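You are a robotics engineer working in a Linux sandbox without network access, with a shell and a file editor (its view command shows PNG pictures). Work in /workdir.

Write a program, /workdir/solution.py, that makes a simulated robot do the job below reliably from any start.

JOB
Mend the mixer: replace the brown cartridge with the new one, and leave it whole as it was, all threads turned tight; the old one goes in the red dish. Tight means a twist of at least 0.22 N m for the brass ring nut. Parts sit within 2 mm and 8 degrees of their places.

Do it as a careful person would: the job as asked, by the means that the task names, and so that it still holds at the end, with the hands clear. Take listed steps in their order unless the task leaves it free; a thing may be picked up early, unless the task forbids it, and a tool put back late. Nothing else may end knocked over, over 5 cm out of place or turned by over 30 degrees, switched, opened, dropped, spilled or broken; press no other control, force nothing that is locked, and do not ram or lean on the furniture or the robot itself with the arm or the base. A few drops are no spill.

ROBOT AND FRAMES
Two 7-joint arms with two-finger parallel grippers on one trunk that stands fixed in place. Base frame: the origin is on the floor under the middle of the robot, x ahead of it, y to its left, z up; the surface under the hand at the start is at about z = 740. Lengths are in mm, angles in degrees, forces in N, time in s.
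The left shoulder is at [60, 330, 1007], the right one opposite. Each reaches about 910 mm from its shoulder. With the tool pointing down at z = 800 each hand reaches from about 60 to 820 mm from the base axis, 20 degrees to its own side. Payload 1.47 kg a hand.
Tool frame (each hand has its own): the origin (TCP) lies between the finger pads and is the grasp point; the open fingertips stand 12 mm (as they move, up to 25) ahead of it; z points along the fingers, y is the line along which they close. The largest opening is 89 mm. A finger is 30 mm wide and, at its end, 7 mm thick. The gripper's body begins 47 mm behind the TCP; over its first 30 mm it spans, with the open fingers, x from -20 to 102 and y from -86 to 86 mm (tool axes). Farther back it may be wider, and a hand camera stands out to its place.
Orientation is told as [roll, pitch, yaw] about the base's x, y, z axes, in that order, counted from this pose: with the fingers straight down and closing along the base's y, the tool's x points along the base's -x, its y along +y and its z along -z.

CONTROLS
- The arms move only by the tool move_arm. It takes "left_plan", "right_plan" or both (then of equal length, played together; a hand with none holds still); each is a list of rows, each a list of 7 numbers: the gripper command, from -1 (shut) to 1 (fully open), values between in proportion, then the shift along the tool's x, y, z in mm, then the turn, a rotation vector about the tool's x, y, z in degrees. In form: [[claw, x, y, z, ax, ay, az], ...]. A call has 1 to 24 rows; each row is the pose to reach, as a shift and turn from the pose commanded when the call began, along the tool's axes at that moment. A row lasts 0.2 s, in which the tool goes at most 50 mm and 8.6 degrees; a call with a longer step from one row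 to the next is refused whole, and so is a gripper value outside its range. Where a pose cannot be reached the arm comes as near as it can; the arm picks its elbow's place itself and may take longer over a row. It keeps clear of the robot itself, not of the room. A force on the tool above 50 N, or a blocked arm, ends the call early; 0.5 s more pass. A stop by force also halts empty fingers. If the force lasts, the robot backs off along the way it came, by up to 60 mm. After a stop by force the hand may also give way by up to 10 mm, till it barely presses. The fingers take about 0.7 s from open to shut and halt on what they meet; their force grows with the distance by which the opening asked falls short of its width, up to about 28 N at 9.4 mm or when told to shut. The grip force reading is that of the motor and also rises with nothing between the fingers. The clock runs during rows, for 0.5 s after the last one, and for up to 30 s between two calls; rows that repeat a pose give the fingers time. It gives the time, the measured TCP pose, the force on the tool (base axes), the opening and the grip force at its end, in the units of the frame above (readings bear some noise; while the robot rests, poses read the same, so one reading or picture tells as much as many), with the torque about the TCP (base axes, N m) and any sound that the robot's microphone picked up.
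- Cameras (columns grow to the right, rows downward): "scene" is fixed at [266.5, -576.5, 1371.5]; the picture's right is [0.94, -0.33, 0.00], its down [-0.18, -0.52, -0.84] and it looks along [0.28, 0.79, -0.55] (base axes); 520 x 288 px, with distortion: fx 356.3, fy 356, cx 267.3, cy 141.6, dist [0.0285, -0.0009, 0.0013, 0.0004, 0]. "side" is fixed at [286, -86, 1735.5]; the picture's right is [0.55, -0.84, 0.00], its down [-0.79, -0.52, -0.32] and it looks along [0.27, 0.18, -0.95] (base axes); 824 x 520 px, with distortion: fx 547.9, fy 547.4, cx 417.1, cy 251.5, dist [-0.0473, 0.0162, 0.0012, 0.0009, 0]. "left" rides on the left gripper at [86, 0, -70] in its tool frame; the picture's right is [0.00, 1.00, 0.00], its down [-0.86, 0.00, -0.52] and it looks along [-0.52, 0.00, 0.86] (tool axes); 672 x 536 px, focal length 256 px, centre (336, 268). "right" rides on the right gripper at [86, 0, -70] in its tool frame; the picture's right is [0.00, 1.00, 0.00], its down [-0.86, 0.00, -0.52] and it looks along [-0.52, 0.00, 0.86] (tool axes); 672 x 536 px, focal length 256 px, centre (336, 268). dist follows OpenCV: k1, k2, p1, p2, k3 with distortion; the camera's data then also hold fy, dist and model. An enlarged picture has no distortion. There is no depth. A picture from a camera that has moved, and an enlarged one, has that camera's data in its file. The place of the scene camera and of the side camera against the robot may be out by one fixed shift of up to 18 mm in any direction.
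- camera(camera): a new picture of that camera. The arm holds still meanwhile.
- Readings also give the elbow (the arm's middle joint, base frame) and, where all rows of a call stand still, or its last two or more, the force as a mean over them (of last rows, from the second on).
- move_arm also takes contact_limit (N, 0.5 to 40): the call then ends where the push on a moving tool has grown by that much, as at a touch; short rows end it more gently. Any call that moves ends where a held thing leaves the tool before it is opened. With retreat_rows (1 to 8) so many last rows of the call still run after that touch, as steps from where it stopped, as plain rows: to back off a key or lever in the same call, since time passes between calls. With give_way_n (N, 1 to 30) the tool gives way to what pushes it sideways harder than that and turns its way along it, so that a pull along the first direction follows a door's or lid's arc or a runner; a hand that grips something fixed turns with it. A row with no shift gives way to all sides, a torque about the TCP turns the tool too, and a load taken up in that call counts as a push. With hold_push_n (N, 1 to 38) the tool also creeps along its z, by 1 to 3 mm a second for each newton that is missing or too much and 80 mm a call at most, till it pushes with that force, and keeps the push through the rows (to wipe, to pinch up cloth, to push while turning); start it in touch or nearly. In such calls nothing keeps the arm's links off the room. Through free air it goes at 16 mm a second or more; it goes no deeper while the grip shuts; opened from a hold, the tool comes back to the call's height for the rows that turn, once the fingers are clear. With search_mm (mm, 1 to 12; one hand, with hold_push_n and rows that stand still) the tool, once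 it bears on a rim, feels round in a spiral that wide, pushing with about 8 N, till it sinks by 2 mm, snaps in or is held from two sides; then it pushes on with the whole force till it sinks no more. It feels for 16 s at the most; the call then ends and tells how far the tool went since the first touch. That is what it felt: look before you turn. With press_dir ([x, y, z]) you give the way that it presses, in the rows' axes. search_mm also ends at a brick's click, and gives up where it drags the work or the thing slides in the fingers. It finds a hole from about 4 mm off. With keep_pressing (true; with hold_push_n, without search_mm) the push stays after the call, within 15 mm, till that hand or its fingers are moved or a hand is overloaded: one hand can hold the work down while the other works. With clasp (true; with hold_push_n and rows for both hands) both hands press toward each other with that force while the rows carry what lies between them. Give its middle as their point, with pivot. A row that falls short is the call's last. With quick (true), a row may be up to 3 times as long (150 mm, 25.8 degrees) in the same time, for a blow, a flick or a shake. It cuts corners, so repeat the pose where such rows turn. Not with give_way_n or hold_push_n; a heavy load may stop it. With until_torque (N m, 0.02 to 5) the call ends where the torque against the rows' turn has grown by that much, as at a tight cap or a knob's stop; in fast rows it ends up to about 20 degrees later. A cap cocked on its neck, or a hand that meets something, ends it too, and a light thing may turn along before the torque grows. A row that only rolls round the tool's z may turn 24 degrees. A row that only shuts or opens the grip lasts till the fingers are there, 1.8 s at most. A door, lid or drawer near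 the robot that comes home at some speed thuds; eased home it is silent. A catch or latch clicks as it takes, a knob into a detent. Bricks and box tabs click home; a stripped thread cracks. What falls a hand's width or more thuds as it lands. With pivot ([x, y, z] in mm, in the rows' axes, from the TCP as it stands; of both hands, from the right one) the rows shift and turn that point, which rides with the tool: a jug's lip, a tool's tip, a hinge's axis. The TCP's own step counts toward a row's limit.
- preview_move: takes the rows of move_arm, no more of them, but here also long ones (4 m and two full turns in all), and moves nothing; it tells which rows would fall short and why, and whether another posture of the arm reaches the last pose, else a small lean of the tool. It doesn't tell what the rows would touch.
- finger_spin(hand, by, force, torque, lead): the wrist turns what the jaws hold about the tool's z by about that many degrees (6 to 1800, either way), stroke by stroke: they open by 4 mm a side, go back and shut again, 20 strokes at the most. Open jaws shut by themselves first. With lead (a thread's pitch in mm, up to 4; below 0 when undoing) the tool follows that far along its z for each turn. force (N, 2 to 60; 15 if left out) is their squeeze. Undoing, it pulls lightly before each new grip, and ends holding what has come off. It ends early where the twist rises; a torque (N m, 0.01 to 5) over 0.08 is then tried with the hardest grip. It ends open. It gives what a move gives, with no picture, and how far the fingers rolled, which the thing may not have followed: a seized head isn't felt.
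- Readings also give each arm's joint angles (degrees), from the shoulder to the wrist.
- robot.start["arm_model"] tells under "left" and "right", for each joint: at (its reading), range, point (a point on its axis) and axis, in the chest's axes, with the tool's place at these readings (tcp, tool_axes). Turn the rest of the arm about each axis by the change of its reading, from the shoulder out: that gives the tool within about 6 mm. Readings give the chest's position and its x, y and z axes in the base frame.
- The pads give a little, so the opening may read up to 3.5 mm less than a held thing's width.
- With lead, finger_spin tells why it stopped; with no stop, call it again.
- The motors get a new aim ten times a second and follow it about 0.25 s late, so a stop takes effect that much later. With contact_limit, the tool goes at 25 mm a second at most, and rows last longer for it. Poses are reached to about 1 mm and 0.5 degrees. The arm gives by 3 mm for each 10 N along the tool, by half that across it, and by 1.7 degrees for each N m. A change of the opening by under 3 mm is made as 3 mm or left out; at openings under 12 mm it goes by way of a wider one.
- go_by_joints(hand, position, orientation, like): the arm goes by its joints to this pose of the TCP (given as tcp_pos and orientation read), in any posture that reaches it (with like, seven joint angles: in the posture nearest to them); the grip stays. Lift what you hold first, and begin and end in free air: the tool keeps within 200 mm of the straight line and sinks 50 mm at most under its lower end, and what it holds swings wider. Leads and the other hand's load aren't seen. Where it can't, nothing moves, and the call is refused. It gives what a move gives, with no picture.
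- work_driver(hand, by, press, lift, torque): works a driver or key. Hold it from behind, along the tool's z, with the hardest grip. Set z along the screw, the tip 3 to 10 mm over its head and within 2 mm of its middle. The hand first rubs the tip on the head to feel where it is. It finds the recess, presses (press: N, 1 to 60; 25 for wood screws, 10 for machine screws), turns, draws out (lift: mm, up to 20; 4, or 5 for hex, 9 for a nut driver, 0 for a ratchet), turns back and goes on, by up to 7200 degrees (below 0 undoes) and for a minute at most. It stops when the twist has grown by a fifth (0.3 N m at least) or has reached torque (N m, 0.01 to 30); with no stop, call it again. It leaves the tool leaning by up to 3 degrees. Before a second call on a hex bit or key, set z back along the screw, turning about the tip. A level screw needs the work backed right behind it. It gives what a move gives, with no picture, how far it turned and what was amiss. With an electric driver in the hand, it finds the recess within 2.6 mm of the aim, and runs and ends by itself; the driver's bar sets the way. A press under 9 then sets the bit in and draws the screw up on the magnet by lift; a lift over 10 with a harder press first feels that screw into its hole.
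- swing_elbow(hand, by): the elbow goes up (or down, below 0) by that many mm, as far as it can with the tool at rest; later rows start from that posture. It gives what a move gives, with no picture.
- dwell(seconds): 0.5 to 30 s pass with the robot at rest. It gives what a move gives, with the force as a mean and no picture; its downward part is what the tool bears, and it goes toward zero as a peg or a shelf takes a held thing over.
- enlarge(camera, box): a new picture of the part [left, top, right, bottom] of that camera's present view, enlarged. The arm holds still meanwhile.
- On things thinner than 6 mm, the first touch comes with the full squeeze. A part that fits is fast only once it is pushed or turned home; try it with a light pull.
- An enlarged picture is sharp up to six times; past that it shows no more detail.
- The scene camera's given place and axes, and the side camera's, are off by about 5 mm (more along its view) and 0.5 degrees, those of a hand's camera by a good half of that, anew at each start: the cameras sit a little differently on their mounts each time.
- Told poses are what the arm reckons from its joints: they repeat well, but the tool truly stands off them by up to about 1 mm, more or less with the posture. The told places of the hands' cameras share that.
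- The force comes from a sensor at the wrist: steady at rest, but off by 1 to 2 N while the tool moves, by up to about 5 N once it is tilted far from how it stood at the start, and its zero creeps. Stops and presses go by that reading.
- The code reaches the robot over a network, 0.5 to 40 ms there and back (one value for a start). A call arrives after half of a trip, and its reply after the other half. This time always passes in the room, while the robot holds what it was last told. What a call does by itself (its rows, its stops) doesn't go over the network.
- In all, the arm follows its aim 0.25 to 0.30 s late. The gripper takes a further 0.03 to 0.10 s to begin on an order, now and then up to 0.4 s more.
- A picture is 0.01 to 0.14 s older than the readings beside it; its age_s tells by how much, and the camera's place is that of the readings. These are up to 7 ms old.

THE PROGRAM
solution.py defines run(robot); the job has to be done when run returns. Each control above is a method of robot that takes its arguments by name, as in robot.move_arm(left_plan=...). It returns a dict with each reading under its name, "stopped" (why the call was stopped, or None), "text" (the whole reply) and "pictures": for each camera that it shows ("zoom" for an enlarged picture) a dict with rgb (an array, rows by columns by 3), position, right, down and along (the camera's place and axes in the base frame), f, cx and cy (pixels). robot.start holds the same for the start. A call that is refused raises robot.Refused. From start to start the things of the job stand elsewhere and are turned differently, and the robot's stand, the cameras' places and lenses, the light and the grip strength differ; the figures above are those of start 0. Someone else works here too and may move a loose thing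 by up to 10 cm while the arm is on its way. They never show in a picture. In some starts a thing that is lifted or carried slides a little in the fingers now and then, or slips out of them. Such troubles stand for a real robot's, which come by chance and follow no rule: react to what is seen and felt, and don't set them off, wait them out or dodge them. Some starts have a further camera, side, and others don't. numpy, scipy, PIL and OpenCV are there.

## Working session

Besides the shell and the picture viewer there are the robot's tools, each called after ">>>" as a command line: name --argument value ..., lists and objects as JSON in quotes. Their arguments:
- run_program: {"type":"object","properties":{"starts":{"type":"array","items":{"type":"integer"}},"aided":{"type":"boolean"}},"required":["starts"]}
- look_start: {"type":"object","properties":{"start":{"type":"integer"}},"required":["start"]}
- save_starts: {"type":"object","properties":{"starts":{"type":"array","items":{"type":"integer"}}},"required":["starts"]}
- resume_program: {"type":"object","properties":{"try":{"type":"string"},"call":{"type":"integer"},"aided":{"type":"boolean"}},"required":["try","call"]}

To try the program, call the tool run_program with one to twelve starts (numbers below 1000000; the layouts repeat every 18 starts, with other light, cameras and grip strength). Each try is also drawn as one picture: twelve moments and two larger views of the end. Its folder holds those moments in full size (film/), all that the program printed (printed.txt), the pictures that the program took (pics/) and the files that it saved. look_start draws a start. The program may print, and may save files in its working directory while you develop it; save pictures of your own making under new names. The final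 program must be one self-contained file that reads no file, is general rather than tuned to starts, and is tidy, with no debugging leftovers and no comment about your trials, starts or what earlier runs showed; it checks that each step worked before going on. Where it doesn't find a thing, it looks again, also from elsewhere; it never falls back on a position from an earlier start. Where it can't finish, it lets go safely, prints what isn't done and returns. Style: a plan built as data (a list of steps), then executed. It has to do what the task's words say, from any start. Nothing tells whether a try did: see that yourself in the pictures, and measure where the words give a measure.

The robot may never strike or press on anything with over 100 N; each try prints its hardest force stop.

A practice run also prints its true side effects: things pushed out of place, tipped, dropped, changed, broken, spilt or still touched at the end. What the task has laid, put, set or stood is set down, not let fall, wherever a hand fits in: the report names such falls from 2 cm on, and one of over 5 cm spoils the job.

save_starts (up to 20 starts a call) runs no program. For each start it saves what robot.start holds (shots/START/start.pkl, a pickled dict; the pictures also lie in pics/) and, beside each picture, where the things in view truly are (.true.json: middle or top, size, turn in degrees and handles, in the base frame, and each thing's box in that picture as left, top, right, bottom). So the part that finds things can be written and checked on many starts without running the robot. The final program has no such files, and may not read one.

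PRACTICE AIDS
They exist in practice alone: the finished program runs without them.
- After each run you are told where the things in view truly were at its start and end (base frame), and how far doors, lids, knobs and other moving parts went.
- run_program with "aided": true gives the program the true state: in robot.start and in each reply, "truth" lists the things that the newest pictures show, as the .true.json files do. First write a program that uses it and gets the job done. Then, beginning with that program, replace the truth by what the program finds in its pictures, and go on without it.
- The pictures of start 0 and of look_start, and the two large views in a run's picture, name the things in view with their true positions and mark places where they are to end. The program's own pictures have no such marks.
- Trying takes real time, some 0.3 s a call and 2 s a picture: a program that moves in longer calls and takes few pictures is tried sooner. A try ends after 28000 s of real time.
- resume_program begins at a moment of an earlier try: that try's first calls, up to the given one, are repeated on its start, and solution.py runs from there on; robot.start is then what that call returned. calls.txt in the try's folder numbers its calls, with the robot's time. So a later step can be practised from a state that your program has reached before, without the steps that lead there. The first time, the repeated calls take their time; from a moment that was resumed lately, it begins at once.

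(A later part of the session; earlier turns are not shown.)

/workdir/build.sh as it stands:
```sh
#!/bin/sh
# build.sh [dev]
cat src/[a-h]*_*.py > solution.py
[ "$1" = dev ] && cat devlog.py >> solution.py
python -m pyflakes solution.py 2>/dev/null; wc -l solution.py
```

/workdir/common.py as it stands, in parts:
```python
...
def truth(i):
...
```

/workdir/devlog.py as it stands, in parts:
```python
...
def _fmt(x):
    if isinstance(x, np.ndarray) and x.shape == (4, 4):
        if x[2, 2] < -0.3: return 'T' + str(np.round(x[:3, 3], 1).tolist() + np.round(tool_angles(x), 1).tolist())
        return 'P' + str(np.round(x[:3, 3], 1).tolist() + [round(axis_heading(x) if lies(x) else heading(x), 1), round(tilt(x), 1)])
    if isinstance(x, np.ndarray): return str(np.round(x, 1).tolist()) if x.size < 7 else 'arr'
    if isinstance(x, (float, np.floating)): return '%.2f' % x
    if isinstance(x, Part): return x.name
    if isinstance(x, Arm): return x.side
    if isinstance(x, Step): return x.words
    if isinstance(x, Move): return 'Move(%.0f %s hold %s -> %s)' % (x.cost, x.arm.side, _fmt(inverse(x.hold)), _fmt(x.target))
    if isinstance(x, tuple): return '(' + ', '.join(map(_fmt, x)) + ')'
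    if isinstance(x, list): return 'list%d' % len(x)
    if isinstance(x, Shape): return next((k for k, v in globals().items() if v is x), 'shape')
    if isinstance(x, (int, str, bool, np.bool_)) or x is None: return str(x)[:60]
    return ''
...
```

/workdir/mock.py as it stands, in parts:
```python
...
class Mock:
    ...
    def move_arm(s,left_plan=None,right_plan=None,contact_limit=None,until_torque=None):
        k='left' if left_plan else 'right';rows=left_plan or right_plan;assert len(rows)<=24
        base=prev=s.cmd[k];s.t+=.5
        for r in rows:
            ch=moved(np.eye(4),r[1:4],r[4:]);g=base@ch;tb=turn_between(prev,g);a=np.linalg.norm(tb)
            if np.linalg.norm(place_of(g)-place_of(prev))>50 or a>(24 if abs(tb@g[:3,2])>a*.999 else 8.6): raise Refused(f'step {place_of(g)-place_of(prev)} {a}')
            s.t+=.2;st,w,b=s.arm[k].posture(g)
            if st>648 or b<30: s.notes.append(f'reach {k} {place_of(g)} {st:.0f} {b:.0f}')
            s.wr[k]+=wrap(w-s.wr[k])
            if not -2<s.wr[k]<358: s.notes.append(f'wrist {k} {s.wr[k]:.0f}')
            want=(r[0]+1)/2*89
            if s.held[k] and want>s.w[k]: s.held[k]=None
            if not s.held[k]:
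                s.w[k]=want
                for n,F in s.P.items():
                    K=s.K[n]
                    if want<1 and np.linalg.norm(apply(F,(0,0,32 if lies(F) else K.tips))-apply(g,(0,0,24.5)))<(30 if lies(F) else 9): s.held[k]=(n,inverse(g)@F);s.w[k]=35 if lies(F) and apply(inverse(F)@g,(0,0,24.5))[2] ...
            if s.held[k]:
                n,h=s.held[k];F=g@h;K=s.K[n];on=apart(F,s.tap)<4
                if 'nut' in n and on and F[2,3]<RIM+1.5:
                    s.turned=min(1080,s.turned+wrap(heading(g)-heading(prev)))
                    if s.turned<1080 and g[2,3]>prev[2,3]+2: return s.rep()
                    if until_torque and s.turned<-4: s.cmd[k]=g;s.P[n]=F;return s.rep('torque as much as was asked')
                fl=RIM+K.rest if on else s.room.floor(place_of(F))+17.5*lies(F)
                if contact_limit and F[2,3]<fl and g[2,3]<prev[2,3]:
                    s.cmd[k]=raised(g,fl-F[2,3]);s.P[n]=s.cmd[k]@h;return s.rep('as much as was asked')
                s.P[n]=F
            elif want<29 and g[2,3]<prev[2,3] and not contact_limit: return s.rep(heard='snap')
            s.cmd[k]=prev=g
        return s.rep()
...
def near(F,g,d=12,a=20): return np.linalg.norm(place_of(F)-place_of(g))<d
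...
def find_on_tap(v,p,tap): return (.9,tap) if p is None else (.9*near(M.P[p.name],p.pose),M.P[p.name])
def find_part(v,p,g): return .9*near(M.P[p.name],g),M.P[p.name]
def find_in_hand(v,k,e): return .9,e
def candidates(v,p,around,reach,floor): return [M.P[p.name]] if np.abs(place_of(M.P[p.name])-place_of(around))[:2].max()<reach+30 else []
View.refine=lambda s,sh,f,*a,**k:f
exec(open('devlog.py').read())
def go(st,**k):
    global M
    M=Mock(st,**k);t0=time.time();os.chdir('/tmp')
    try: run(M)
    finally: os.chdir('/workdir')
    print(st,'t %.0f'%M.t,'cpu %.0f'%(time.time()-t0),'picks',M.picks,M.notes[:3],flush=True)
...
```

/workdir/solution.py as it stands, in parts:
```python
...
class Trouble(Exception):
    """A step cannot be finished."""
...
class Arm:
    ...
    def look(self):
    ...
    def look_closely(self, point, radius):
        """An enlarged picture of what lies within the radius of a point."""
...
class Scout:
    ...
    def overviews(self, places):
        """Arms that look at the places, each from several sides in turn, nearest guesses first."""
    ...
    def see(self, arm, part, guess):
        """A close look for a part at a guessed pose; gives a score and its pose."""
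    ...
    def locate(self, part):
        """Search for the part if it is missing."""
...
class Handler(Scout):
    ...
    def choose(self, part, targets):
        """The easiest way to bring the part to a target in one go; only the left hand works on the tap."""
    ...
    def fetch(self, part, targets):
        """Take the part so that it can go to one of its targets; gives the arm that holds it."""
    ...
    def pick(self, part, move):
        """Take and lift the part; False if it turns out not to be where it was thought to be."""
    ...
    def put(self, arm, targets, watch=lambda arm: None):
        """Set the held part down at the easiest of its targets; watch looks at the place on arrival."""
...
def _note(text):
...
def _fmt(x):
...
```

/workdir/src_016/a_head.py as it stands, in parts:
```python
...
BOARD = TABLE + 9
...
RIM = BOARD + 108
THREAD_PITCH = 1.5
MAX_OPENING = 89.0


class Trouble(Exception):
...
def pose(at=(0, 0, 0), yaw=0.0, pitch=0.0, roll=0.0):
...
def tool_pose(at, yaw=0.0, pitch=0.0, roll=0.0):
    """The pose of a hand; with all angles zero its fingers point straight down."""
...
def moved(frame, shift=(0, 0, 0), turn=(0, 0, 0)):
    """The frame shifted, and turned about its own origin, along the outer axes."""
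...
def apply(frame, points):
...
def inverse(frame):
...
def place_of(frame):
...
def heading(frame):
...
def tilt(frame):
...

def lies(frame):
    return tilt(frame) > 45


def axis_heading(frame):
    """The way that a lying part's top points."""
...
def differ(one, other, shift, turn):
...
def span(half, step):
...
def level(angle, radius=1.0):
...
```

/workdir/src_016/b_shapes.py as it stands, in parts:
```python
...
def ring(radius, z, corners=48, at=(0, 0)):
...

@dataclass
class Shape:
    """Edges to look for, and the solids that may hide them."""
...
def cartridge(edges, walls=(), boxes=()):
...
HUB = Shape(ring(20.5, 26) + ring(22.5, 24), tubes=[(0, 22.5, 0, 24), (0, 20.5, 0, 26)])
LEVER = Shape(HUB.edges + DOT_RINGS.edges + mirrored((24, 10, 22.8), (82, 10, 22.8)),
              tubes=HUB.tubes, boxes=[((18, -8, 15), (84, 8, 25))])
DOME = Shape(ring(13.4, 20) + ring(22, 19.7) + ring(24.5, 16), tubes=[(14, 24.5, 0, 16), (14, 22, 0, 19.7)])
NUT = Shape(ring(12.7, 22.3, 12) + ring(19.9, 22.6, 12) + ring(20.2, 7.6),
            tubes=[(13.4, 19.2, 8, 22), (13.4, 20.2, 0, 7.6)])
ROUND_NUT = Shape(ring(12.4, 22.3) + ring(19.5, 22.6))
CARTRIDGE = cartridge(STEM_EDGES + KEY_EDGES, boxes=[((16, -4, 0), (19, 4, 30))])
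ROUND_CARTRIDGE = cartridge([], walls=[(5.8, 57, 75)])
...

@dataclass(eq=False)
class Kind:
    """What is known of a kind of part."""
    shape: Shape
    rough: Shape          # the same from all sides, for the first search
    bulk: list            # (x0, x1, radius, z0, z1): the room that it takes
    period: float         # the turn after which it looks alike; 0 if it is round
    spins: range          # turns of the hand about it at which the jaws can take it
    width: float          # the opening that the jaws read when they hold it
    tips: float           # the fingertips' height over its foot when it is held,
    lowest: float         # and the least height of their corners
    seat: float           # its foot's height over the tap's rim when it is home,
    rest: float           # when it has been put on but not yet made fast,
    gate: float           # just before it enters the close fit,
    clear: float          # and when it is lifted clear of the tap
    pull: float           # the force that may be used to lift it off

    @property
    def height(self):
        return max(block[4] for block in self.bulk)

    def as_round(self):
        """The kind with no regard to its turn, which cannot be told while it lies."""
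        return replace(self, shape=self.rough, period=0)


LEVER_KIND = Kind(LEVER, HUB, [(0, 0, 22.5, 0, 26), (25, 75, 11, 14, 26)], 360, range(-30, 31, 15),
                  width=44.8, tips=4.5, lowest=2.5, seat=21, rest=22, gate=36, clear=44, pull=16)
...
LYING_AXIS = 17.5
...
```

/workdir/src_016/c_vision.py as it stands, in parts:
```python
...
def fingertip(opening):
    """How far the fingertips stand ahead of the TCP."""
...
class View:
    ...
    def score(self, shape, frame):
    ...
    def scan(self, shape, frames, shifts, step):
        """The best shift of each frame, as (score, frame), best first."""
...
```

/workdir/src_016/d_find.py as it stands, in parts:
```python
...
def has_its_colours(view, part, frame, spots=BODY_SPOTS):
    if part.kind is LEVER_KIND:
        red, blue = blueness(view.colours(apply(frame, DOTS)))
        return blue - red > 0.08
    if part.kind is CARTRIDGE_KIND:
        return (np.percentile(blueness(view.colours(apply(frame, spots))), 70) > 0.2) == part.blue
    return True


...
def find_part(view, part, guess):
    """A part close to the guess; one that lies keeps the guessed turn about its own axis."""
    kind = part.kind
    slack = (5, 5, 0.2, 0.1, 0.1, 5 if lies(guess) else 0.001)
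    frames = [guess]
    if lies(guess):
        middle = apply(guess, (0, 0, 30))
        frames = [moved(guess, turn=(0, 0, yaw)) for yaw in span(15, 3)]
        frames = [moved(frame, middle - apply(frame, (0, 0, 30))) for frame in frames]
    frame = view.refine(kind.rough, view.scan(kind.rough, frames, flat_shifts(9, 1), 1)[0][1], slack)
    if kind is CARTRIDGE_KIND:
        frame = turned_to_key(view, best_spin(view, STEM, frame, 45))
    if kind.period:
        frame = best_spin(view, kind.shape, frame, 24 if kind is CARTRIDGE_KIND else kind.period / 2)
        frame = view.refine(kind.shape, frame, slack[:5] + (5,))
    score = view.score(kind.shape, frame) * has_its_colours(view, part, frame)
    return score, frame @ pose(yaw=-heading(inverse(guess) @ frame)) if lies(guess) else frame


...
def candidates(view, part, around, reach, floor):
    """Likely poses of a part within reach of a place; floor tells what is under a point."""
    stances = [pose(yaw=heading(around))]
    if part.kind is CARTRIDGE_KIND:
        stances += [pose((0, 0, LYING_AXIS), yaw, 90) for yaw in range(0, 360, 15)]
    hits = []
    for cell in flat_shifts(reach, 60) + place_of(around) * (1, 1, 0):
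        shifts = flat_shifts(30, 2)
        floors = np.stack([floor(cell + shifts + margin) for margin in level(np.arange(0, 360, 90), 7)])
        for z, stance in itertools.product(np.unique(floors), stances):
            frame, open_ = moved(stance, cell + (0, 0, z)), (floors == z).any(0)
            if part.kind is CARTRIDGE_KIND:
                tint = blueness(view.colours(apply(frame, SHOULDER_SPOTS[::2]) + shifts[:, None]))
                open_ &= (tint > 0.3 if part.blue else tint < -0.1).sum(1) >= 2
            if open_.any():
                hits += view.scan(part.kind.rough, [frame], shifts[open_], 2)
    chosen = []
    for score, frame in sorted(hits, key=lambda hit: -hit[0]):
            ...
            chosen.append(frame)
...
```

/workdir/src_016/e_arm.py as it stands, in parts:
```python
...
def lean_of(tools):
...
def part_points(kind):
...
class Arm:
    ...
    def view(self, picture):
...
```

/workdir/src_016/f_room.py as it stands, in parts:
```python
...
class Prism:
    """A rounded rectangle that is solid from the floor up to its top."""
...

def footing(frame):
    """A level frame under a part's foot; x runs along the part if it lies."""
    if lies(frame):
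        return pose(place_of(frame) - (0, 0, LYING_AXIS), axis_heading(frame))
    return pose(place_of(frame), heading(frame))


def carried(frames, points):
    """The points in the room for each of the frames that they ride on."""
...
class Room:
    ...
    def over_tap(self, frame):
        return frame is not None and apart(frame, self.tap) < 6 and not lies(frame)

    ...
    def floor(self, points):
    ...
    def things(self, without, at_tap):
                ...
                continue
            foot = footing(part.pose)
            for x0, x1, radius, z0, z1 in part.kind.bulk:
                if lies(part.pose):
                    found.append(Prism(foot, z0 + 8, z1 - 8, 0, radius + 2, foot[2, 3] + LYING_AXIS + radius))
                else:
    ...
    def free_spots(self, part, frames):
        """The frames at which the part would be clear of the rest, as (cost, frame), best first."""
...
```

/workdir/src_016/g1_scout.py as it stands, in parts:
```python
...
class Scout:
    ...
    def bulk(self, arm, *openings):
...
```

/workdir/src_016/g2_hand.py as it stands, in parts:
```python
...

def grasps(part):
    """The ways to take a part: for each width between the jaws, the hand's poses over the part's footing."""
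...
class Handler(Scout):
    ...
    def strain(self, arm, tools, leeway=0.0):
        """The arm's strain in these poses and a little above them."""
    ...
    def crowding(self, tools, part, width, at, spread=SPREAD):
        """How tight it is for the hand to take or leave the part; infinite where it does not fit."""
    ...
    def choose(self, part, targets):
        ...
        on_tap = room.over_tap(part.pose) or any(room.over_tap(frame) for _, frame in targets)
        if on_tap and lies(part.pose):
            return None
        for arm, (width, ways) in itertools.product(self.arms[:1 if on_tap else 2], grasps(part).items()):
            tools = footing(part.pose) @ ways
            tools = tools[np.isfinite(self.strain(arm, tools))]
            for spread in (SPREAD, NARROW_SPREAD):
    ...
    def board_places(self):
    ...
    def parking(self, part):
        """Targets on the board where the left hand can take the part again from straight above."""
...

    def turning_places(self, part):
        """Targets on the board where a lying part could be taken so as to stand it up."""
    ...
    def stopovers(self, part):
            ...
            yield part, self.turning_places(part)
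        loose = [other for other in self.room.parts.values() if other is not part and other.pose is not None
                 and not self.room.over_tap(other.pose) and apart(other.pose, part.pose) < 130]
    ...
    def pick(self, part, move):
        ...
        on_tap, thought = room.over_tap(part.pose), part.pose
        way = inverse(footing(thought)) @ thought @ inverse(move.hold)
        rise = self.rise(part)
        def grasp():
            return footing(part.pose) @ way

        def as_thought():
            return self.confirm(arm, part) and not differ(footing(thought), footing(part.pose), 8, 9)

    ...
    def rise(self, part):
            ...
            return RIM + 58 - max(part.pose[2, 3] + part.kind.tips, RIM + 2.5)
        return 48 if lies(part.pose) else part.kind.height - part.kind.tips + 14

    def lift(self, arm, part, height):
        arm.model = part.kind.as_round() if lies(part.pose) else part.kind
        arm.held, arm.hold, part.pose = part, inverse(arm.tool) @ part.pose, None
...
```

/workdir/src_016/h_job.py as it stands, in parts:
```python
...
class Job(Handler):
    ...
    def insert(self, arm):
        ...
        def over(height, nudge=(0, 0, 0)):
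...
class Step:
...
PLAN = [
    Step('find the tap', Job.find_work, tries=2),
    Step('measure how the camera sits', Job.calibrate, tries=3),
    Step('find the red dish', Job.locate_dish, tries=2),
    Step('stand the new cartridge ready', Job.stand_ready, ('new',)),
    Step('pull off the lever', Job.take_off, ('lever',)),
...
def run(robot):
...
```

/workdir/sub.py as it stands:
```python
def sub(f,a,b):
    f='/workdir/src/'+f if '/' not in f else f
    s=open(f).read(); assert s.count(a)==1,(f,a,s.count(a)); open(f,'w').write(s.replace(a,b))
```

```bash
cd /workdir; cat > /tmp/e1.py <<'EOF'
import sys; sys.path.insert(0,'/workdir')
from sub import sub
sub('a_head.py','''def lies(frame):
    return tilt(frame) > 45
''','''def attitude(frame):
    """By how many quarter turns a part is tipped over: STANDING, LYING or UPSIDE_DOWN."""
    return round(tilt(frame) / 90)
''')
sub('a_head.py','''MAX_OPENING = 89.0
''','''MAX_OPENING = 89.0
STANDING, LYING, UPSIDE_DOWN = range(3)
''')
sub('b_shapes.py','''NUT = Shape(''','''FALLEN_DOME = Shape(DOME.edges + ring(24.5, 0) + ring(21.4, 0) + ring(13.4, 17.5), [(24.5, 0, 16)],
                    [(21.7, 24.5, 0.2, 16), (13.8, 22, 17.7, 19.7)])
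NUT = Shape(''')
sub('b_shapes.py','''CARTRIDGE = cartridge(''','''FALLEN_NUT = Shape(ROUND_NUT.edges + ring(20.2, 7.6) + ring(20.2, 0) + ring(18, 0) + ring(12.4, 19.5),
                   [(20.2, 0, 7.6), (19.5, 8, 22)], [(18.3, 20.2, 0.2, 7.6), (18.3, 19.2, 7, 22), (12.8, 19.2, 19.7, 22.3)])
CARTRIDGE = cartridge(''')
sub('b_shapes.py','''    rough: Shape          # the same from all sides, for the first search
''','''    rough: Shape          # the same all round, for the first search
    fallen: Shape         # the same all round, for when it does not stand
    attitudes: int        # in how many of the attitudes it is looked for
    radius: float         # its axis' height when it lies
''')
sub('b_shapes.py','''    def as_round(self):
        """The kind with no regard to its turn, which cannot be told while it lies."""
        return replace(self, shape=self.rough, period=0)
''','''    def resting(self, how):
        """Its pose over its footing in this attitude."""
        return pose((0, 0, (0, self.radius, self.height)[how]), pitch=90 * how)

    def footing(self, frame):
        """A level frame on the floor under the part; x runs along the part if it lies."""
        how = attitude(frame)
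        yaw = (heading(frame), axis_heading(frame), heading(frame) + 180)[how]
        return pose(place_of(frame) - place_of(self.resting(how)), yaw)

    def seen_as(self, frame):
        """The kind as it is recognised in this pose: its turn is told only while it stands."""
        if attitude(frame) == STANDING:
            return self
        return replace(self, shape=self.fallen, rough=self.fallen, period=0)
''')
s=open('/workdir/src/b_shapes.py').read()
a=s.index('LEVER_KIND = Kind(');b=s.index('@dataclass(eq=False)\nclass Part')
s=s[:a]+'''LEVER_KIND = Kind(LEVER, HUB, HUB, 1, 22.5, [(0, 0, 22.5, 0, 26), (25, 75, 11, 14, 26)],
                  period=360, spins=range(-30, 31, 15), width=44.8, tips=4.5, lowest=2.5,
                  seat=21, rest=22, gate=36, clear=44, pull=16)
DOME_KIND = Kind(DOME, DOME, FALLEN_DOME, 3, 24.5, [(0, 0, 24.5, 0, 20)],
                 period=0, spins=range(-180, 180, 15), width=47.2, tips=5, lowest=2.5,
                 seat=0, rest=1, gate=19, clear=44, pull=16)
NUT_KIND = Kind(NUT, ROUND_NUT, FALLEN_NUT, 3, 20, [(0, 0, 20.5, 0, 23)],
                period=30, spins=range(-180, 180, 30), width=38.6, tips=7, lowest=2.5,
                seat=-8, rest=-3.5, gate=21, clear=44, pull=7)
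CARTRIDGE_KIND = Kind(CARTRIDGE, ROUND_CARTRIDGE, ROUND_CARTRIDGE, 2, 17.5, [(0, 0, 19, 0, 30), (0, 0, 12, 30, 76)],
                      period=360, spins=range(-180, 180, 15), width=24, tips=41, lowest=32,
                      seat=-38, rest=-38, gate=-6, clear=7, pull=9)


'''+s[b:]
open('/workdir/src/b_shapes.py','w').write(s)

sub('d_find.py','''    """A part close to the guess; one that lies keeps the guessed turn about its own axis."""
    kind = part.kind
    slack = (5, 5, 0.2, 0.1, 0.1, 5 if lies(guess) else 0.001)
    frames = [guess]
    if lies(guess):
        middle = apply(guess, (0, 0, 30))
        frames = [moved(guess, turn=(0, 0, yaw)) for yaw in span(15, 3)]
        frames = [moved(frame, middle - apply(frame, (0, 0, 30))) for frame in frames]
''','''    """A part close to the guess, and in the same attitude."""
    kind, how = part.kind.seen_as(guess), attitude(guess)
    slack = (5, 5, 0.2, 0.1, 0.1, 5 if how == LYING else 0.001)
    frames = [kind.footing(guess) @ kind.resting(how)]
    if how == LYING:
        middle = pose((0, 0, 0.4 * kind.height))
        frames = [moved(frames[0] @ middle, turn=(0, 0, yaw)) @ inverse(middle) for yaw in span(15, 3)]
''')
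sub('d_find.py','''    score = view.score(kind.shape, frame) * has_its_colours(view, part, frame)
    return score, frame @ pose(yaw=-heading(inverse(guess) @ frame)) if lies(guess) else frame
''','''    return view.score(kind.shape, frame) * has_its_colours(view, part, frame), frame
''')
sub('d_find.py','''    stances = [pose(yaw=heading(around))]
    if part.kind is CARTRIDGE_KIND:
        stances += [pose((0, 0, LYING_AXIS), yaw, 90) for yaw in range(0, 360, 15)]
    hits = []
''','''    kind, hits = part.kind, []
    stances = [pose(yaw=yaw) @ kind.resting(how) for how in range(kind.attitudes)
               for yaw in (range(0, 360, 15) if how == LYING else [heading(around)])]
''')
sub('d_find.py','''            if part.kind is CARTRIDGE_KIND:
                tint =''','''            if kind is CARTRIDGE_KIND:
                tint =''')
sub('d_find.py','view.scan(part.kind.rough, [frame]','view.scan(kind.seen_as(frame).rough, [frame]')

sub('f_room.py','''def footing(frame):
    """A level frame under a part's foot; x runs along the part if it lies."""
    if lies(frame):
        return pose(place_of(frame) - (0, 0, LYING_AXIS), axis_heading(frame))
    return pose(place_of(frame), heading(frame))


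''','')
sub('f_room.py','and not lies(frame)','and attitude(frame) == STANDING')
sub('f_room.py','foot = footing(part.pose)','foot = part.kind.footing(part.pose)')
sub('f_room.py','''                if lies(part.pose):
                    found.append(Prism(foot, z0 + 8, z1 - 8, 0, radius + 2, foot[2, 3] + LYING_AXIS + radius))''','''                if attitude(part.pose) == LYING:
                    found.append(Prism(foot, z0 + 8, z1 - 8, 0, radius + 2, part.pose[2, 3] + radius))''')

s=open('/workdir/src/g2_hand.py').read()
a=s.index('def grasps(part)');b=s.index('@dataclass\nclass Move')
s=s[:a]+'''def lying_grips(kind):
    """Widths and fingertip frames for a lying part: round its body, or clear of its foot so as to stand it up."""
    for lean, roll in itertools.product(span(57, 3), span(24, 6)):
        (cos, sin, _), (upright, aslant, _) = level(lean), level(abs(roll))
        for width, gap in ((kind.width, 3.5), (2 * kind.radius, 3.5), (2 * kind.radius, 10)):
            corner = (kind.radius - gap - (width / 2 + 12) * aslant) / upright
            depth = corner - 15 * abs(sin)
            along = kind.lowest + 1 + 15 * cos if width == kind.width else kind.bulk[0][4] / 2 - depth * sin / cos
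            if corner > 4 and (lean >= 0 or width > kind.width):
                for spin in (0, 180):
                    yield width, pose((0, 0, kind.radius), roll=roll) @ pose((along, 0, -depth), pitch=lean), spin


def standing_grips(kind, least):
    for lean, spin in itertools.product(span(32 if kind is CARTRIDGE_KIND else 24, 4), kind.spins):
        height = max(kind.tips, kind.lowest + 15 * abs(math.sin(math.radians(lean))), least)
        yield kind.width, pose((0, 0, height), spin, lean), 180


def slanting_grips(kind):
    """Grips with one corner of the fingertips at the foot of a ring's wall, from which it can be tipped over."""
    for lean, spin, camera in itertools.product(range(33, 58, 3), kind.spins, (0, 180)):
        yield kind.width, pose((0, 0, kind.lowest + 1), spin, lean) @ pose((-15, 0, 0)), camera


def grasps(kind, frame):
    """The ways to take a part: for each width between the jaws, the hand's poses over the part's footing."""
    if attitude(frame) == LYING:
        grips = lying_grips(kind)
    elif attitude(frame) == UPSIDE_DOWN:
        grips = itertools.chain(standing_grips(kind, 0), slanting_grips(kind))
    else:
        grips = standing_grips(kind, RIM + 2.5 - frame[2, 3] if kind is NUT_KIND and frame[2, 3] > RIM - 20 else 0)
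    found = {}
    for width, tips, spin in grips:
        found.setdefault(width, []).append(tips @ tool_pose((0, 0, fingertip(width)), spin))
    return {width: np.array(ways) for width, ways in found.items()}


'''+s[b:]
open('/workdir/src/g2_hand.py','w').write(s)
sub('g2_hand.py','''        if on_tap and lies(part.pose):
            return None
        for arm, (width, ways) in itertools.product(self.arms[:1 if on_tap else 2], grasps(part).items()):
            tools = footing(part.pose) @ ways
''','''        if on_tap and attitude(part.pose) != STANDING:
            return None
        choices = grasps(part.kind, part.pose).items()
        for arm, (width, ways) in itertools.product(self.arms[:1 if on_tap else 2], choices):
            tools = part.kind.footing(part.pose) @ ways
''')
s=open('/workdir/src/g2_hand.py').read()
a=s.index('    def turning_places(');b=s.index('        loose = [other')
s=s[:a]+'''    def turning_places(self, part, how):
        """Targets on the board, in this attitude, where the part can be taken so as to tip it up."""
        kind, room = part.kind, self.room
        centred = pose((-kind.height / 2 * (how == LYING), 0, 0)) @ kind.resting(how)
        frames = [pose(place, yaw) @ centred for place in self.board_places()[::3]
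                  for yaw in (range(0, 360, 20) if how == LYING else [0])]
        frames = [frame for frame in frames if (room.floor(apply(frame, [(0, 0, -8), (0, 0, 38)])) == BOARD).all()]
        ways = grasps(kind, centred)[kind.width]
        ways = ways[(lean_of(ways) > 42) & (np.abs(ways[:, 2, 1]) < 0.01)]
        targets = []
        for cost, frame in room.free_spots(part, frames)[:150]:
            tools = kind.footing(frame) @ ways
            tools = tools[np.isfinite(self.strain(self.left, tools))]
            effort = self.strain(self.left, tools) + self.crowding(tools, part, kind.width, frame)
            if np.isfinite(effort).any() and differ(frame, part.pose, 20, 15):
                targets.append((cost + effort.min(), frame))
        if attitude(part.pose) == LYING:
            return targets
        return [(cost, frame @ pose(yaw=spin)) for cost, frame in sorted(targets, key=lambda target: target[0])[:16]
                for spin in kind.spins]

    def stopovers(self, part):
        """What can be moved where to make the part easier to take: the part itself, or its neighbours."""
        yield part, self.parking(part)
        for how in range(LYING, attitude(part.pose) + 1):
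            yield part, self.turning_places(part, how)
'''+s[b:]
open('/workdir/src/g2_hand.py','w').write(s)
sub('g2_hand.py','way = inverse(footing(thought))','way = inverse(kind.footing(thought))')
sub('g2_hand.py','return footing(part.pose) @ way','return kind.footing(part.pose) @ way')
sub('g2_hand.py','not differ(footing(thought), footing(part.pose), 8, 9)','not differ(kind.footing(thought), kind.footing(part.pose), 8, 9)')
sub('g2_hand.py','return 48 if lies(part.pose) else part.kind.height - part.kind.tips + 14','return 13 + 2 * part.kind.radius if attitude(part.pose) == LYING else 14 + part.kind.height - part.kind.tips')
sub('g2_hand.py','part.kind.as_round() if lies(part.pose) else part.kind','part.kind.seen_as(part.pose)')
sub('/workdir/devlog.py','axis_heading(x) if lies(x) else','axis_heading(x) if attitude(x) == LYING else')
sub('/workdir/devlog.py',"if x[2, 2] < -0.3: return","if -0.9999 < x[2, 2] < -0.3 or x[2, 2] < -0.3 and x[2, 3] > 775: return")
EOF
python /tmp/e1.py; echo 'lies=lambda f:attitude(f)==LYING' >> lib.py; ./build.sh dev; time python mock.py 4 17
```

```text
1745 solution.py
The mixer is mended and the old cartridge is in the dish.
4 t 491 cpu 11 picks 8 []
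The mixer is mended and the old cartridge is in the dish.
17 t 492 cpu 10 picks 8 []Traceback (most recent call last):
  File "/tmp/e1.py", line 13, in <module>
    sub('b_shapes.py','''NUT = Shape(''','''FALLEN_DOME = Shape(DOME.edges + ring(24.5, 0) + ring(21.4, 0) + ring(13.4, 17.5), [(24.5, 0, 16)],
    ~~~^^^^^^^^^^^^^^^^^^^^^^^^^^^^^^^^^^^^^^^^^^^^^^^^^^^^^^^^^^^^^^^^^^^^^^^^^^^^^^^^^^^^^^^^^^^^^^^^^^^^^^^^^^^^^^^^^^^^^^^^^^^^^^^^^^^^^^^^
                        [(21.7, 24.5, 0.2, 16), (13.8, 22, 17.7, 19.7)])
                        ^^^^^^^^^^^^^^^^^^^^^^^^^^^^^^^^^^^^^^^^^^^^^^^^
    NUT = Shape(''')
    ^^^^^^^^^^^^^^^^
  File "/workdir/sub.py", line 3, in sub
    s=open(f).read(); assert s.count(a)==1,(f,a,s.count(a)); open(f,'w').write(s.replace(a,b))
                             ^^^^^^^^^^^^^
AssertionError: ('/workdir/src/b_shapes.py', 'NUT = Shape(', 2)

real	0m21.579s
user	0m23.445s
sys	0m0.929s
```

```bash
cd /workdir; cp src_016/*.py src/; python - <<'EOF'
s=open('/tmp/e1.py').read()
s=s.replace("""sub('b_shapes.py','''NUT = Shape(''','''FALLEN_DOME""","""sub('b_shapes.py','''\\nNUT = Shape(''','''\\nFALLEN_DOME""")
s=s.replace("""sub('b_shapes.py','''CARTRIDGE = cartridge(''','''FALLEN_NUT""","""sub('b_shapes.py','''\\nCARTRIDGE = cartridge(''','''\\nFALLEN_NUT""")
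open('/tmp/e1.py','w').write(s)
EOF
python /tmp/e1.py;  ./build.sh dev; time python mock.py 4 17
```

```text
1778 solution.py
stand the new cartridge ready: no hand can get at the new cartridge
stand the new cartridge ready: no hand can get at the new cartridge
stand the new cartridge ready: no hand can get at the new cartridge
stand the new cartridge ready: no hand can get at the new cartridge
stand the new cartridge ready: no hand can get at the new cartridge
stand the new cartridge ready: no hand can get at the new cartridge
Not done: stand the new cartridge ready; pull off the lever; pull off the dome; unscrew the ring nut; put the old cartridge in the dish; set the new cartridge in; screw the ring nut tight; snap the dome on; snap the lever on; see that the old cartridge is in the dish.
4 t 34 cpu 8 picks 0 []
stand the new cartridge ready: no hand can get at the new cartridge
stand the new cartridge ready: no hand can get at the new cartridge
stand the new cartridge ready: no hand can get at the new cartridge
stand the new cartridge ready: no hand can get at the new cartridge
stand the new cartridge ready: no hand can get at the new cartridge
stand the new cartridge ready: no hand can get at the new cartridge
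Not done: stand the new cartridge ready; pull off the lever; pull off the dome; unscrew the ring nut; put the old cartridge in the dish; set the new cartridge in; screw the ring nut tight; snap the dome on; snap the lever on; see that the old cartridge is in the dish.
17 t 34 cpu 9 picks 0 []
real	0m17.622s
user	0m19.850s
sys	0m0.112s
```

```bash
cd /workdir; python - <<'EOF'
from sub import sub
sub('/workdir/mock.py','''def find_part(v,p,g): return .9*near(M.P[p.name],g),M.P[p.name]''','''def find_part(v,p,g):
    F=M.P[p.name];K=p.kind
    if attitude(F): F=(K.footing(F) if lies(F) else pose(place_of(K.footing(F)),heading(K.footing(g))))@K.resting(attitude(F))
    return .9*near(F,g)*(attitude(F)==attitude(g)),F''')
sub('/workdir/mock.py','''np.linalg.norm(apply(F,(0,0,32 if lies(F) else K.tips))-apply(g,(0,0,24.5)))<(30 if lies(F) else 9): s.held[k]=(n,inverse(g)@F);s.w[k]=35 if lies(F) and apply(inverse(F)@g,(0,0,24.5))[2]<30 else K.width''','''np.linalg.norm(apply(F,(0,0,K.height*.42 if attitude(F) else K.tips))-apply(g,(0,0,24.5)))<(30 if attitude(F) else 9): s.held[k]=(n,inverse(g)@F);s.w[k]=2*K.radius if lies(F) and apply(inverse(F)@g,(0,0,24.5))[2]<30 else K.width''')
sub('/workdir/mock.py','''+17.5*lies(F)''','''+K.resting(attitude(F))[2,3]''')
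EOF
cat > fuzz2.py <<'EOF'
# rings tumbled to random places before they are fitted
exec(open('mock.py').read().split("if __name__")[0])
import io,contextlib
def tumble(job,part):
    R=job.room;K=part.kind;rng=RNG;last=place_of(part.pose);part.pose=None
    for _ in range(500):
        how=int(rng.integers(1,3));xy=place_of(R.tap)+level(rng.uniform(0,360),rng.uniform(50,170))
        f=pose(xy*(1,1,0),rng.uniform(0,360))@K.resting(how)
        fl=R.floor(apply(f,part_points(K)))
        if np.ptp(fl)>0: continue
        f[2,3]+=fl[0];P=apply(f,part_points(K))
        if min(t.gap(P).min() for t in R.things(part,False))>1: break
    M.P[part.name]=f;part.last_place=place_of(R.tap)+(0,50,0)
    INFO.append((part.name,how,np.round(place_of(f)-place_of(R.tap))[:2].tolist(),round(axis_heading(f)) if how==1 else '',fl[0]))
PLAN.insert(7,Step('tumble',tumble,('dome',)))
def trial(seed):
    global M,RNG,INFO
    RNG=rng=np.random.default_rng(seed);st=int(rng.choice([0,1,2,3,5,6,7,9,10,11,12,13,14,15,16]));T=common.truth(st);INFO=[]
    PLAN[7].parts=(['dome','nut'][seed%2],)
    d=T.get('red dish');dish=pose((*(d.get('centre') or d['top'])[:2],BOARD),d['yaw']+90)
    M=Mock(st,dish=dish);os.makedirs(f'/tmp/fz{seed}',exist_ok=True);os.chdir(f'/tmp/fz{seed}');o=io.StringIO();t0=time.time()
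    try:
        with contextlib.redirect_stdout(o): run(M)
    finally: os.chdir('/workdir')
    L=o.getvalue().strip().split('\n')
    print(seed,'st',st,np.round(M.tap[:2,3]),*INFO,'t %.0f cpu %.0f picks %d'%(M.t,time.time()-t0,M.picks),M.notes[:1],'OK' if L[-1].startswith('The mixer') else 'FAIL',set(L[:-1]) or '',flush=True)
for seed in eval(sys.argv[1]): trial(seed)
EOF
python mock.py 4 17 8 & python fuzz2.py "range(12)"; wait
```

```text
0 st 14 [627.  90.] ('dome', 2, [-156.0, -44.0], '', np.float64(740.0)) t 504 cpu 14 picks 9 ['reach left [432.22 173.33 877.7 ] 255 29'] OK 
The mixer is mended and the old cartridge is in the dish.
4 t 475 cpu 14 picks 8 []
1 st 9 [627.  90.] ('ring nut', 1, [-51.0, -16.0], -89, np.float64(775.0)) t 473 cpu 8 picks 7 [] OK 
The mixer is mended and the old cartridge is in the dish.
17 t 493 cpu 13 picks 8 []
2 st 14 [627.  90.] ('dome', 1, [-44.0, 141.0], 33, np.float64(749.0)) t 501 cpu 12 picks 9 [] OK 
The mixer is mended and the old cartridge is in the dish.
8 t 469 cpu 13 picks 8 []
3 st 14 [627.  90.] ('ring nut', 2, [-26.0, 84.0], '', np.float64(749.0)) t 510 cpu 9 picks 7 [] OK 
4 st 12 [627. -10.] ('dome', 2, [-167.0, -12.0], '', np.float64(740.0)) t 539 cpu 13 picks 10 [] OK 
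5 st 12 [627. -10.] ('ring nut', 2, [40.0, -105.0], '', np.float64(749.0)) t 592 cpu 13 picks 8 [] OK 
6 st 7 [527. 190.] ('dome', 1, [-88.0, -97.0], 119, np.float64(749.0)) t 460 cpu 15 picks 8 [] OK 
7 st 16 [577. 140.] ('ring nut', 2, [114.0, -86.0], '', np.float64(740.0)) t 458 cpu 7 picks 6 [] OK 
8 st 12 [627. -10.] ('dome', 1, [-96.0, -127.0], 54, np.float64(749.0)) t 537 cpu 13 picks 10 [] OK 
9 st 7 [527. 190.] ('ring nut', 2, [-28.0, 119.0], '', np.float64(749.0)) t 457 cpu 8 picks 6 [] OK 
10 st 13 [627.  90.] ('dome', 2, [-25.0, 120.0], '', np.float64(749.0)) t 496 cpu 12 picks 9 [] OK 
11 st 2 [577.  90.] ('ring nut', 1, [118.0, -40.0], 133, np.float64(740.0)) t 219 cpu 14 picks 4 [] FAIL {'screw the ring nut tight: no hand can get at the ring nut'}
```

```bash
cd /workdir; cat > dev_tumble.py <<'EOF'

def _tour(job, part, tag):
    place = place_of(part.pose)
    for k, (arm, _) in enumerate(job.overviews([place, place + (70, -90, 0)])):
        if k in (0, 1, 2, 3, 5):
            arm.look(); _note('TOUR %s %s %s' % (part.name, tag, _fmt(part.pose)))
            job.see(arm, part, part.pose)
        if k == 5: break
def _flip(kind, f):
    g = f @ pose((0, 0, kind.height), pitch=180)
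    return kind.footing(g) @ kind.resting(attitude(g))
def lay(job, part, how):
    global standing_grips
    old, kind, S = standing_grips, part.kind, {'flip': False}
    def confirm(arm, p):
        g = _flip(kind, p.pose) if S['flip'] else p.pose
        _note('CONF %s %s' % (p.name, _fmt(g)))
        score, f = job.see(arm, p, g)
        if score < 0.42: f = kind.footing(g) @ kind.resting(attitude(g))
        p.pose = _flip(kind, f) if S['flip'] else f
        return True
    def inhand(arm):
        arm.look_closely(apply(arm.tool @ arm.hold, (0, 0, 12)), 45)
        f = arm.tool @ arm.hold
        _note('INHAND %s %s' % (part.name, np.round(f @ pose((0, 0, kind.height), pitch=180) if S['flip'] else f, 3).tolist()))
    job.confirm, job.look_in_hand = confirm, inhand
    try:
        standing_grips = lambda kind, least: slanting_grips(kind)
        places = job.turning_places(part, LYING)
        move = job.choose(part, places)
        standing_grips = old
        if not move: raise Trouble('no way to lay it down')
        for _ in range(3):
            if job.pick(part, move): break
        job.put(move.arm, lambda _: places)
        _tour(job, part, 'lying')
        if how == UPSIDE_DOWN:
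            S['flip'] = True; part.pose = _flip(kind, part.pose)
            job.put(job.fetch(part, job.parking), job.parking)
            part.pose = _flip(kind, part.pose); S['flip'] = False
            _tour(job, part, 'inverted')
    finally:
        standing_grips = old
        del job.confirm, job.look_in_hand
    part.last_place, part.pose = place_of(job.room.tap) + (0, 60, 0), None
    job.locate(part)
PLAN[7:7] = [Step('lay dome', lambda job, p: lay(job, p, UPSIDE_DOWN), ('dome',), 1), Step('lay nut', lambda job, p: lay(job, p, UPSIDE_DOWN), ('nut',), 1)]
EOF
./build.sh dev; cat dev_tumble.py >> solution.py
cat > /tmp/m1.py <<'EOF'
exec(open('mock.py').read().split("if __name__")[0])
exec(open('dev_tumble.py').read())
for st in map(int,sys.argv[1:]): go(st)
EOF
python /tmp/m1.py 0 1 7 9 13; for s in 0 1 2 3 5 6 7 9 10 11 12 13 14 15 16; do python -c "
import common;print($s,common.truth($s)['chrome dome cover']['centre'])"; done
```

```text
1778 solution.py
lay dome: the jaws missed the dome
Not done: lay dome; lay nut; put the old cartridge in the dish; set the new cartridge in; screw the ring nut tight; snap the dome on; snap the lever on; see that the old cartridge is in the dish.
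0 t 169 cpu 5 picks 2 []
lay dome: the jaws missed the dome
Not done: lay dome; lay nut; put the old cartridge in the dish; set the new cartridge in; screw the ring nut tight; snap the dome on; snap the lever on; see that the old cartridge is in the dish.
1 t 223 cpu 4 picks 3 []
lay dome: the jaws missed the dome
Not done: lay dome; lay nut; put the old cartridge in the dish; set the new cartridge in; screw the ring nut tight; snap the dome on; snap the lever on; see that the old cartridge is in the dish.
7 t 165 cpu 4 picks 2 []
lay dome: the jaws missed the dome
Not done: lay dome; lay nut; put the old cartridge in the dish; set the new cartridge in; screw the ring nut tight; snap the dome on; snap the lever on; see that the old cartridge is in the dish.
9 t 204 cpu 5 picks 3 []
lay dome: the jaws missed the dome
Not done: lay dome; lay nut; put the old cartridge in the dish; set the new cartridge in; screw the ring nut tight; snap the dome on; snap the lever on; see that the old cartridge is in the dish.
13 t 205 cpu 4 picks 3 []
0 [577.0, 90.0, 867.0]
1 [677.0, 40.0, 867.0]
2 [577.0, 90.0, 867.0]
3 [577.0, -10.0, 867.0]
5 [527.0, 40.0, 867.0]
6 [677.0, 140.0, 867.0]
7 [527.0, 190.0, 867.0]
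9 [627.0, 90.0, 867.0]
10 [627.0, 190.0, 867.0]
11 [627.0, 40.0, 867.0]
12 [627.0, -10.0, 867.0]
13 [627.0, 90.0, 867.0]
14 [627.0, 90.0, 867.0]
15 [677.0, 140.0, 867.0]
16 [577.0, 140.0, 867.0]
```

```bash
cd /workdir; sed -i 's/<(30 if attitude(F) else 9)/<(30 if attitude(F) else 19)/' mock.py; python /tmp/m1.py 0 1 7 9 13
```

```text
snap the lever on: the lever is not seen in its place on the tap
snap the lever on: the lever is not seen in its place on the tap
snap the lever on: the lever is not seen in its place on the tap
snap the lever on: the lever is not seen in its place on the tap
snap the lever on: the lever is not seen in its place on the tap
snap the lever on: the lever is not seen in its place on the tap
Not done: snap the lever on; see that the old cartridge is in the dish.
0 t 947 cpu 27 picks 16 []
lay nut: no way to lay it down
Not done: lay nut; put the old cartridge in the dish; set the new cartridge in; screw the ring nut tight; snap the dome on; snap the lever on; see that the old cartridge is in the dish.
1 t 350 cpu 8 picks 5 []
snap the lever on: the lever is not seen in its place on the tap
snap the lever on: the lever is not seen in its place on the tap
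snap the lever on: the lever is not seen in its place on the tap
snap the lever on: the lever is not seen in its place on the tap
snap the lever on: the lever is not seen in its place on the tap
snap the lever on: the lever is not seen in its place on the tap
Not done: snap the lever on; see that the old cartridge is in the dish.
7 t 961 cpu 23 picks 16 []
snap the lever on: the lever is not seen in its place on the tap
snap the lever on: the lever is not seen in its place on the tap
snap the lever on: the lever is not seen in its place on the tap
snap the lever on: the lever is not seen in its place on the tap
snap the lever on: the lever is not seen in its place on the tap
snap the lever on: the lever is not seen in its place on the tap
Not done: snap the lever on; see that the old cartridge is in the dish.
9 t 1047 cpu 27 picks 18 []
snap the lever on: the lever is not seen in its place on the tap
snap the lever on: the lever is not seen in its place on the tap
snap the lever on: the lever is not seen in its place on the tap
snap the lever on: the lever is not seen in its place on the tap
snap the lever on: the lever is not seen in its place on the tap
snap the lever on: the lever is not seen in its place on the tap
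Not done: snap the lever on; see that the old cartridge is in the dish.
13 t 1048 cpu 30 picks 18 []
```

```bash
cd /workdir; sed -i 's/<(30 if attitude(F) else 19)/<(30 if attitude(F) else 19 if F[2,3]<790 else 9)/' mock.py; python /tmp/m1.py 0
```

```text
The mixer is mended and the old cartridge is in the dish.
0 t 712 cpu 23 picks 10 []
```

>>> run_program --starts '[0,25]'

```text
start 0: the program ran to its end; ended at 367 s after 193 calls; force stops 0; side effects: none; picture: runs/017_start0/film.png
truly, at the start (base frame, mm): new cartridge middle [554.0, -15.0, 787.0], turned -21.0 degrees; chrome dome cover middle [577.0, 90.0, 867.0], turned -90.0 degrees; chrome mixer lever middle [546.0, 90.0, 891.0], turned -90.0 degrees; red dish top [525.0, -122.0, 753.0], turned -90.0 degrees; mixer tap body middle [553.0, 90.0, 803.0], turned -90.0 degrees; blue work board middle [555.0, 90.0, 744.0], turned -90.0 degrees; red dish middle [525.0, -122.0, 760.0], turned -90.0 degrees
truly, at the end (base frame, mm): new cartridge middle [554.0, -15.0, 787.0], turned -21.0 degrees; brass ring nut middle [633.0, -35.0, 760.0], turned -69.0 degrees; chrome dome cover middle [481.0, 340.0, 759.0], turned -100.0 degrees; chrome mixer lever middle [575.0, 264.0, 762.0], turned -89.0 degrees; brown cartridge middle [576.0, 90.0, 857.0], turned -90.0 degrees; red dish top [525.0, -122.0, 753.0], turned -90.0 degrees; yellow duster middle [570.0, -657.0, 979.0], its own corners [[563.0, -557.0, 892.0], [556.0, -751.0, 898.0], [587.0, -746.0, 898.0], [572.0, -557.0, 905.0]], 8% lying open; red dish middle [525.0, -122.0, 760.0], turned -90.0 degrees
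lay nut: no way to lay it down
Not done: lay nut; put the old cartridge in the dish; set the new cartridge in; screw the ring nut tight; snap the dome on; snap the lever on; see that the old cartridge is in the dish.

start 25: the program ran to its end; ended at 445 s after 232 calls; force stops 1, the hardest at 57 N; side effects: none; picture: runs/017_start25/film.png
truly, at the start (base frame, mm): new cartridge middle [505.0, 85.0, 787.0], turned -156.0 degrees; chrome dome cover middle [527.0, 190.0, 867.0], turned -90.0 degrees; chrome mixer lever middle [496.0, 190.0, 891.0], turned -90.0 degrees; red dish top [475.0, -22.0, 753.0], turned -90.0 degrees; mixer tap body middle [503.0, 190.0, 803.0], turned -90.0 degrees; red dish middle [475.0, -22.0, 760.0], turned -90.0 degrees; blue work board middle [505.0, 190.0, 744.0], turned -90.0 degrees
truly, at the end (base frame, mm): new cartridge middle [505.0, 85.0, 787.0], turned -156.0 degrees; brass ring nut middle [428.0, 369.0, 768.0], turned -170.0 degrees; chrome dome cover middle [504.0, 444.0, 759.0], turned -92.0 degrees; chrome mixer lever middle [550.0, 360.0, 762.0], turned -74.0 degrees; brown cartridge middle [526.0, 190.0, 857.0], turned -90.0 degrees; red dish top [475.0, -22.0, 753.0], turned -90.0 degrees; yellow duster middle [520.0, -557.0, 979.0], its own corners [[513.0, -457.0, 892.0], [506.0, -651.0, 898.0], [537.0, -646.0, 898.0], [522.0, -457.0, 905.0]], 8% lying open; mixer tap body middle [503.0, 190.0, 803.0], turned -90.0 degrees; blue work board middle [505.0, 190.0, 744.0], turned -90.0 degrees
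lay nut: the right hand was stopped on its way
Not done: lay nut; put the old cartridge in the dish; set the new cartridge in; screw the ring nut tight; snap the dome on; snap the lever on; see that the old cartridge is in the dish.
```

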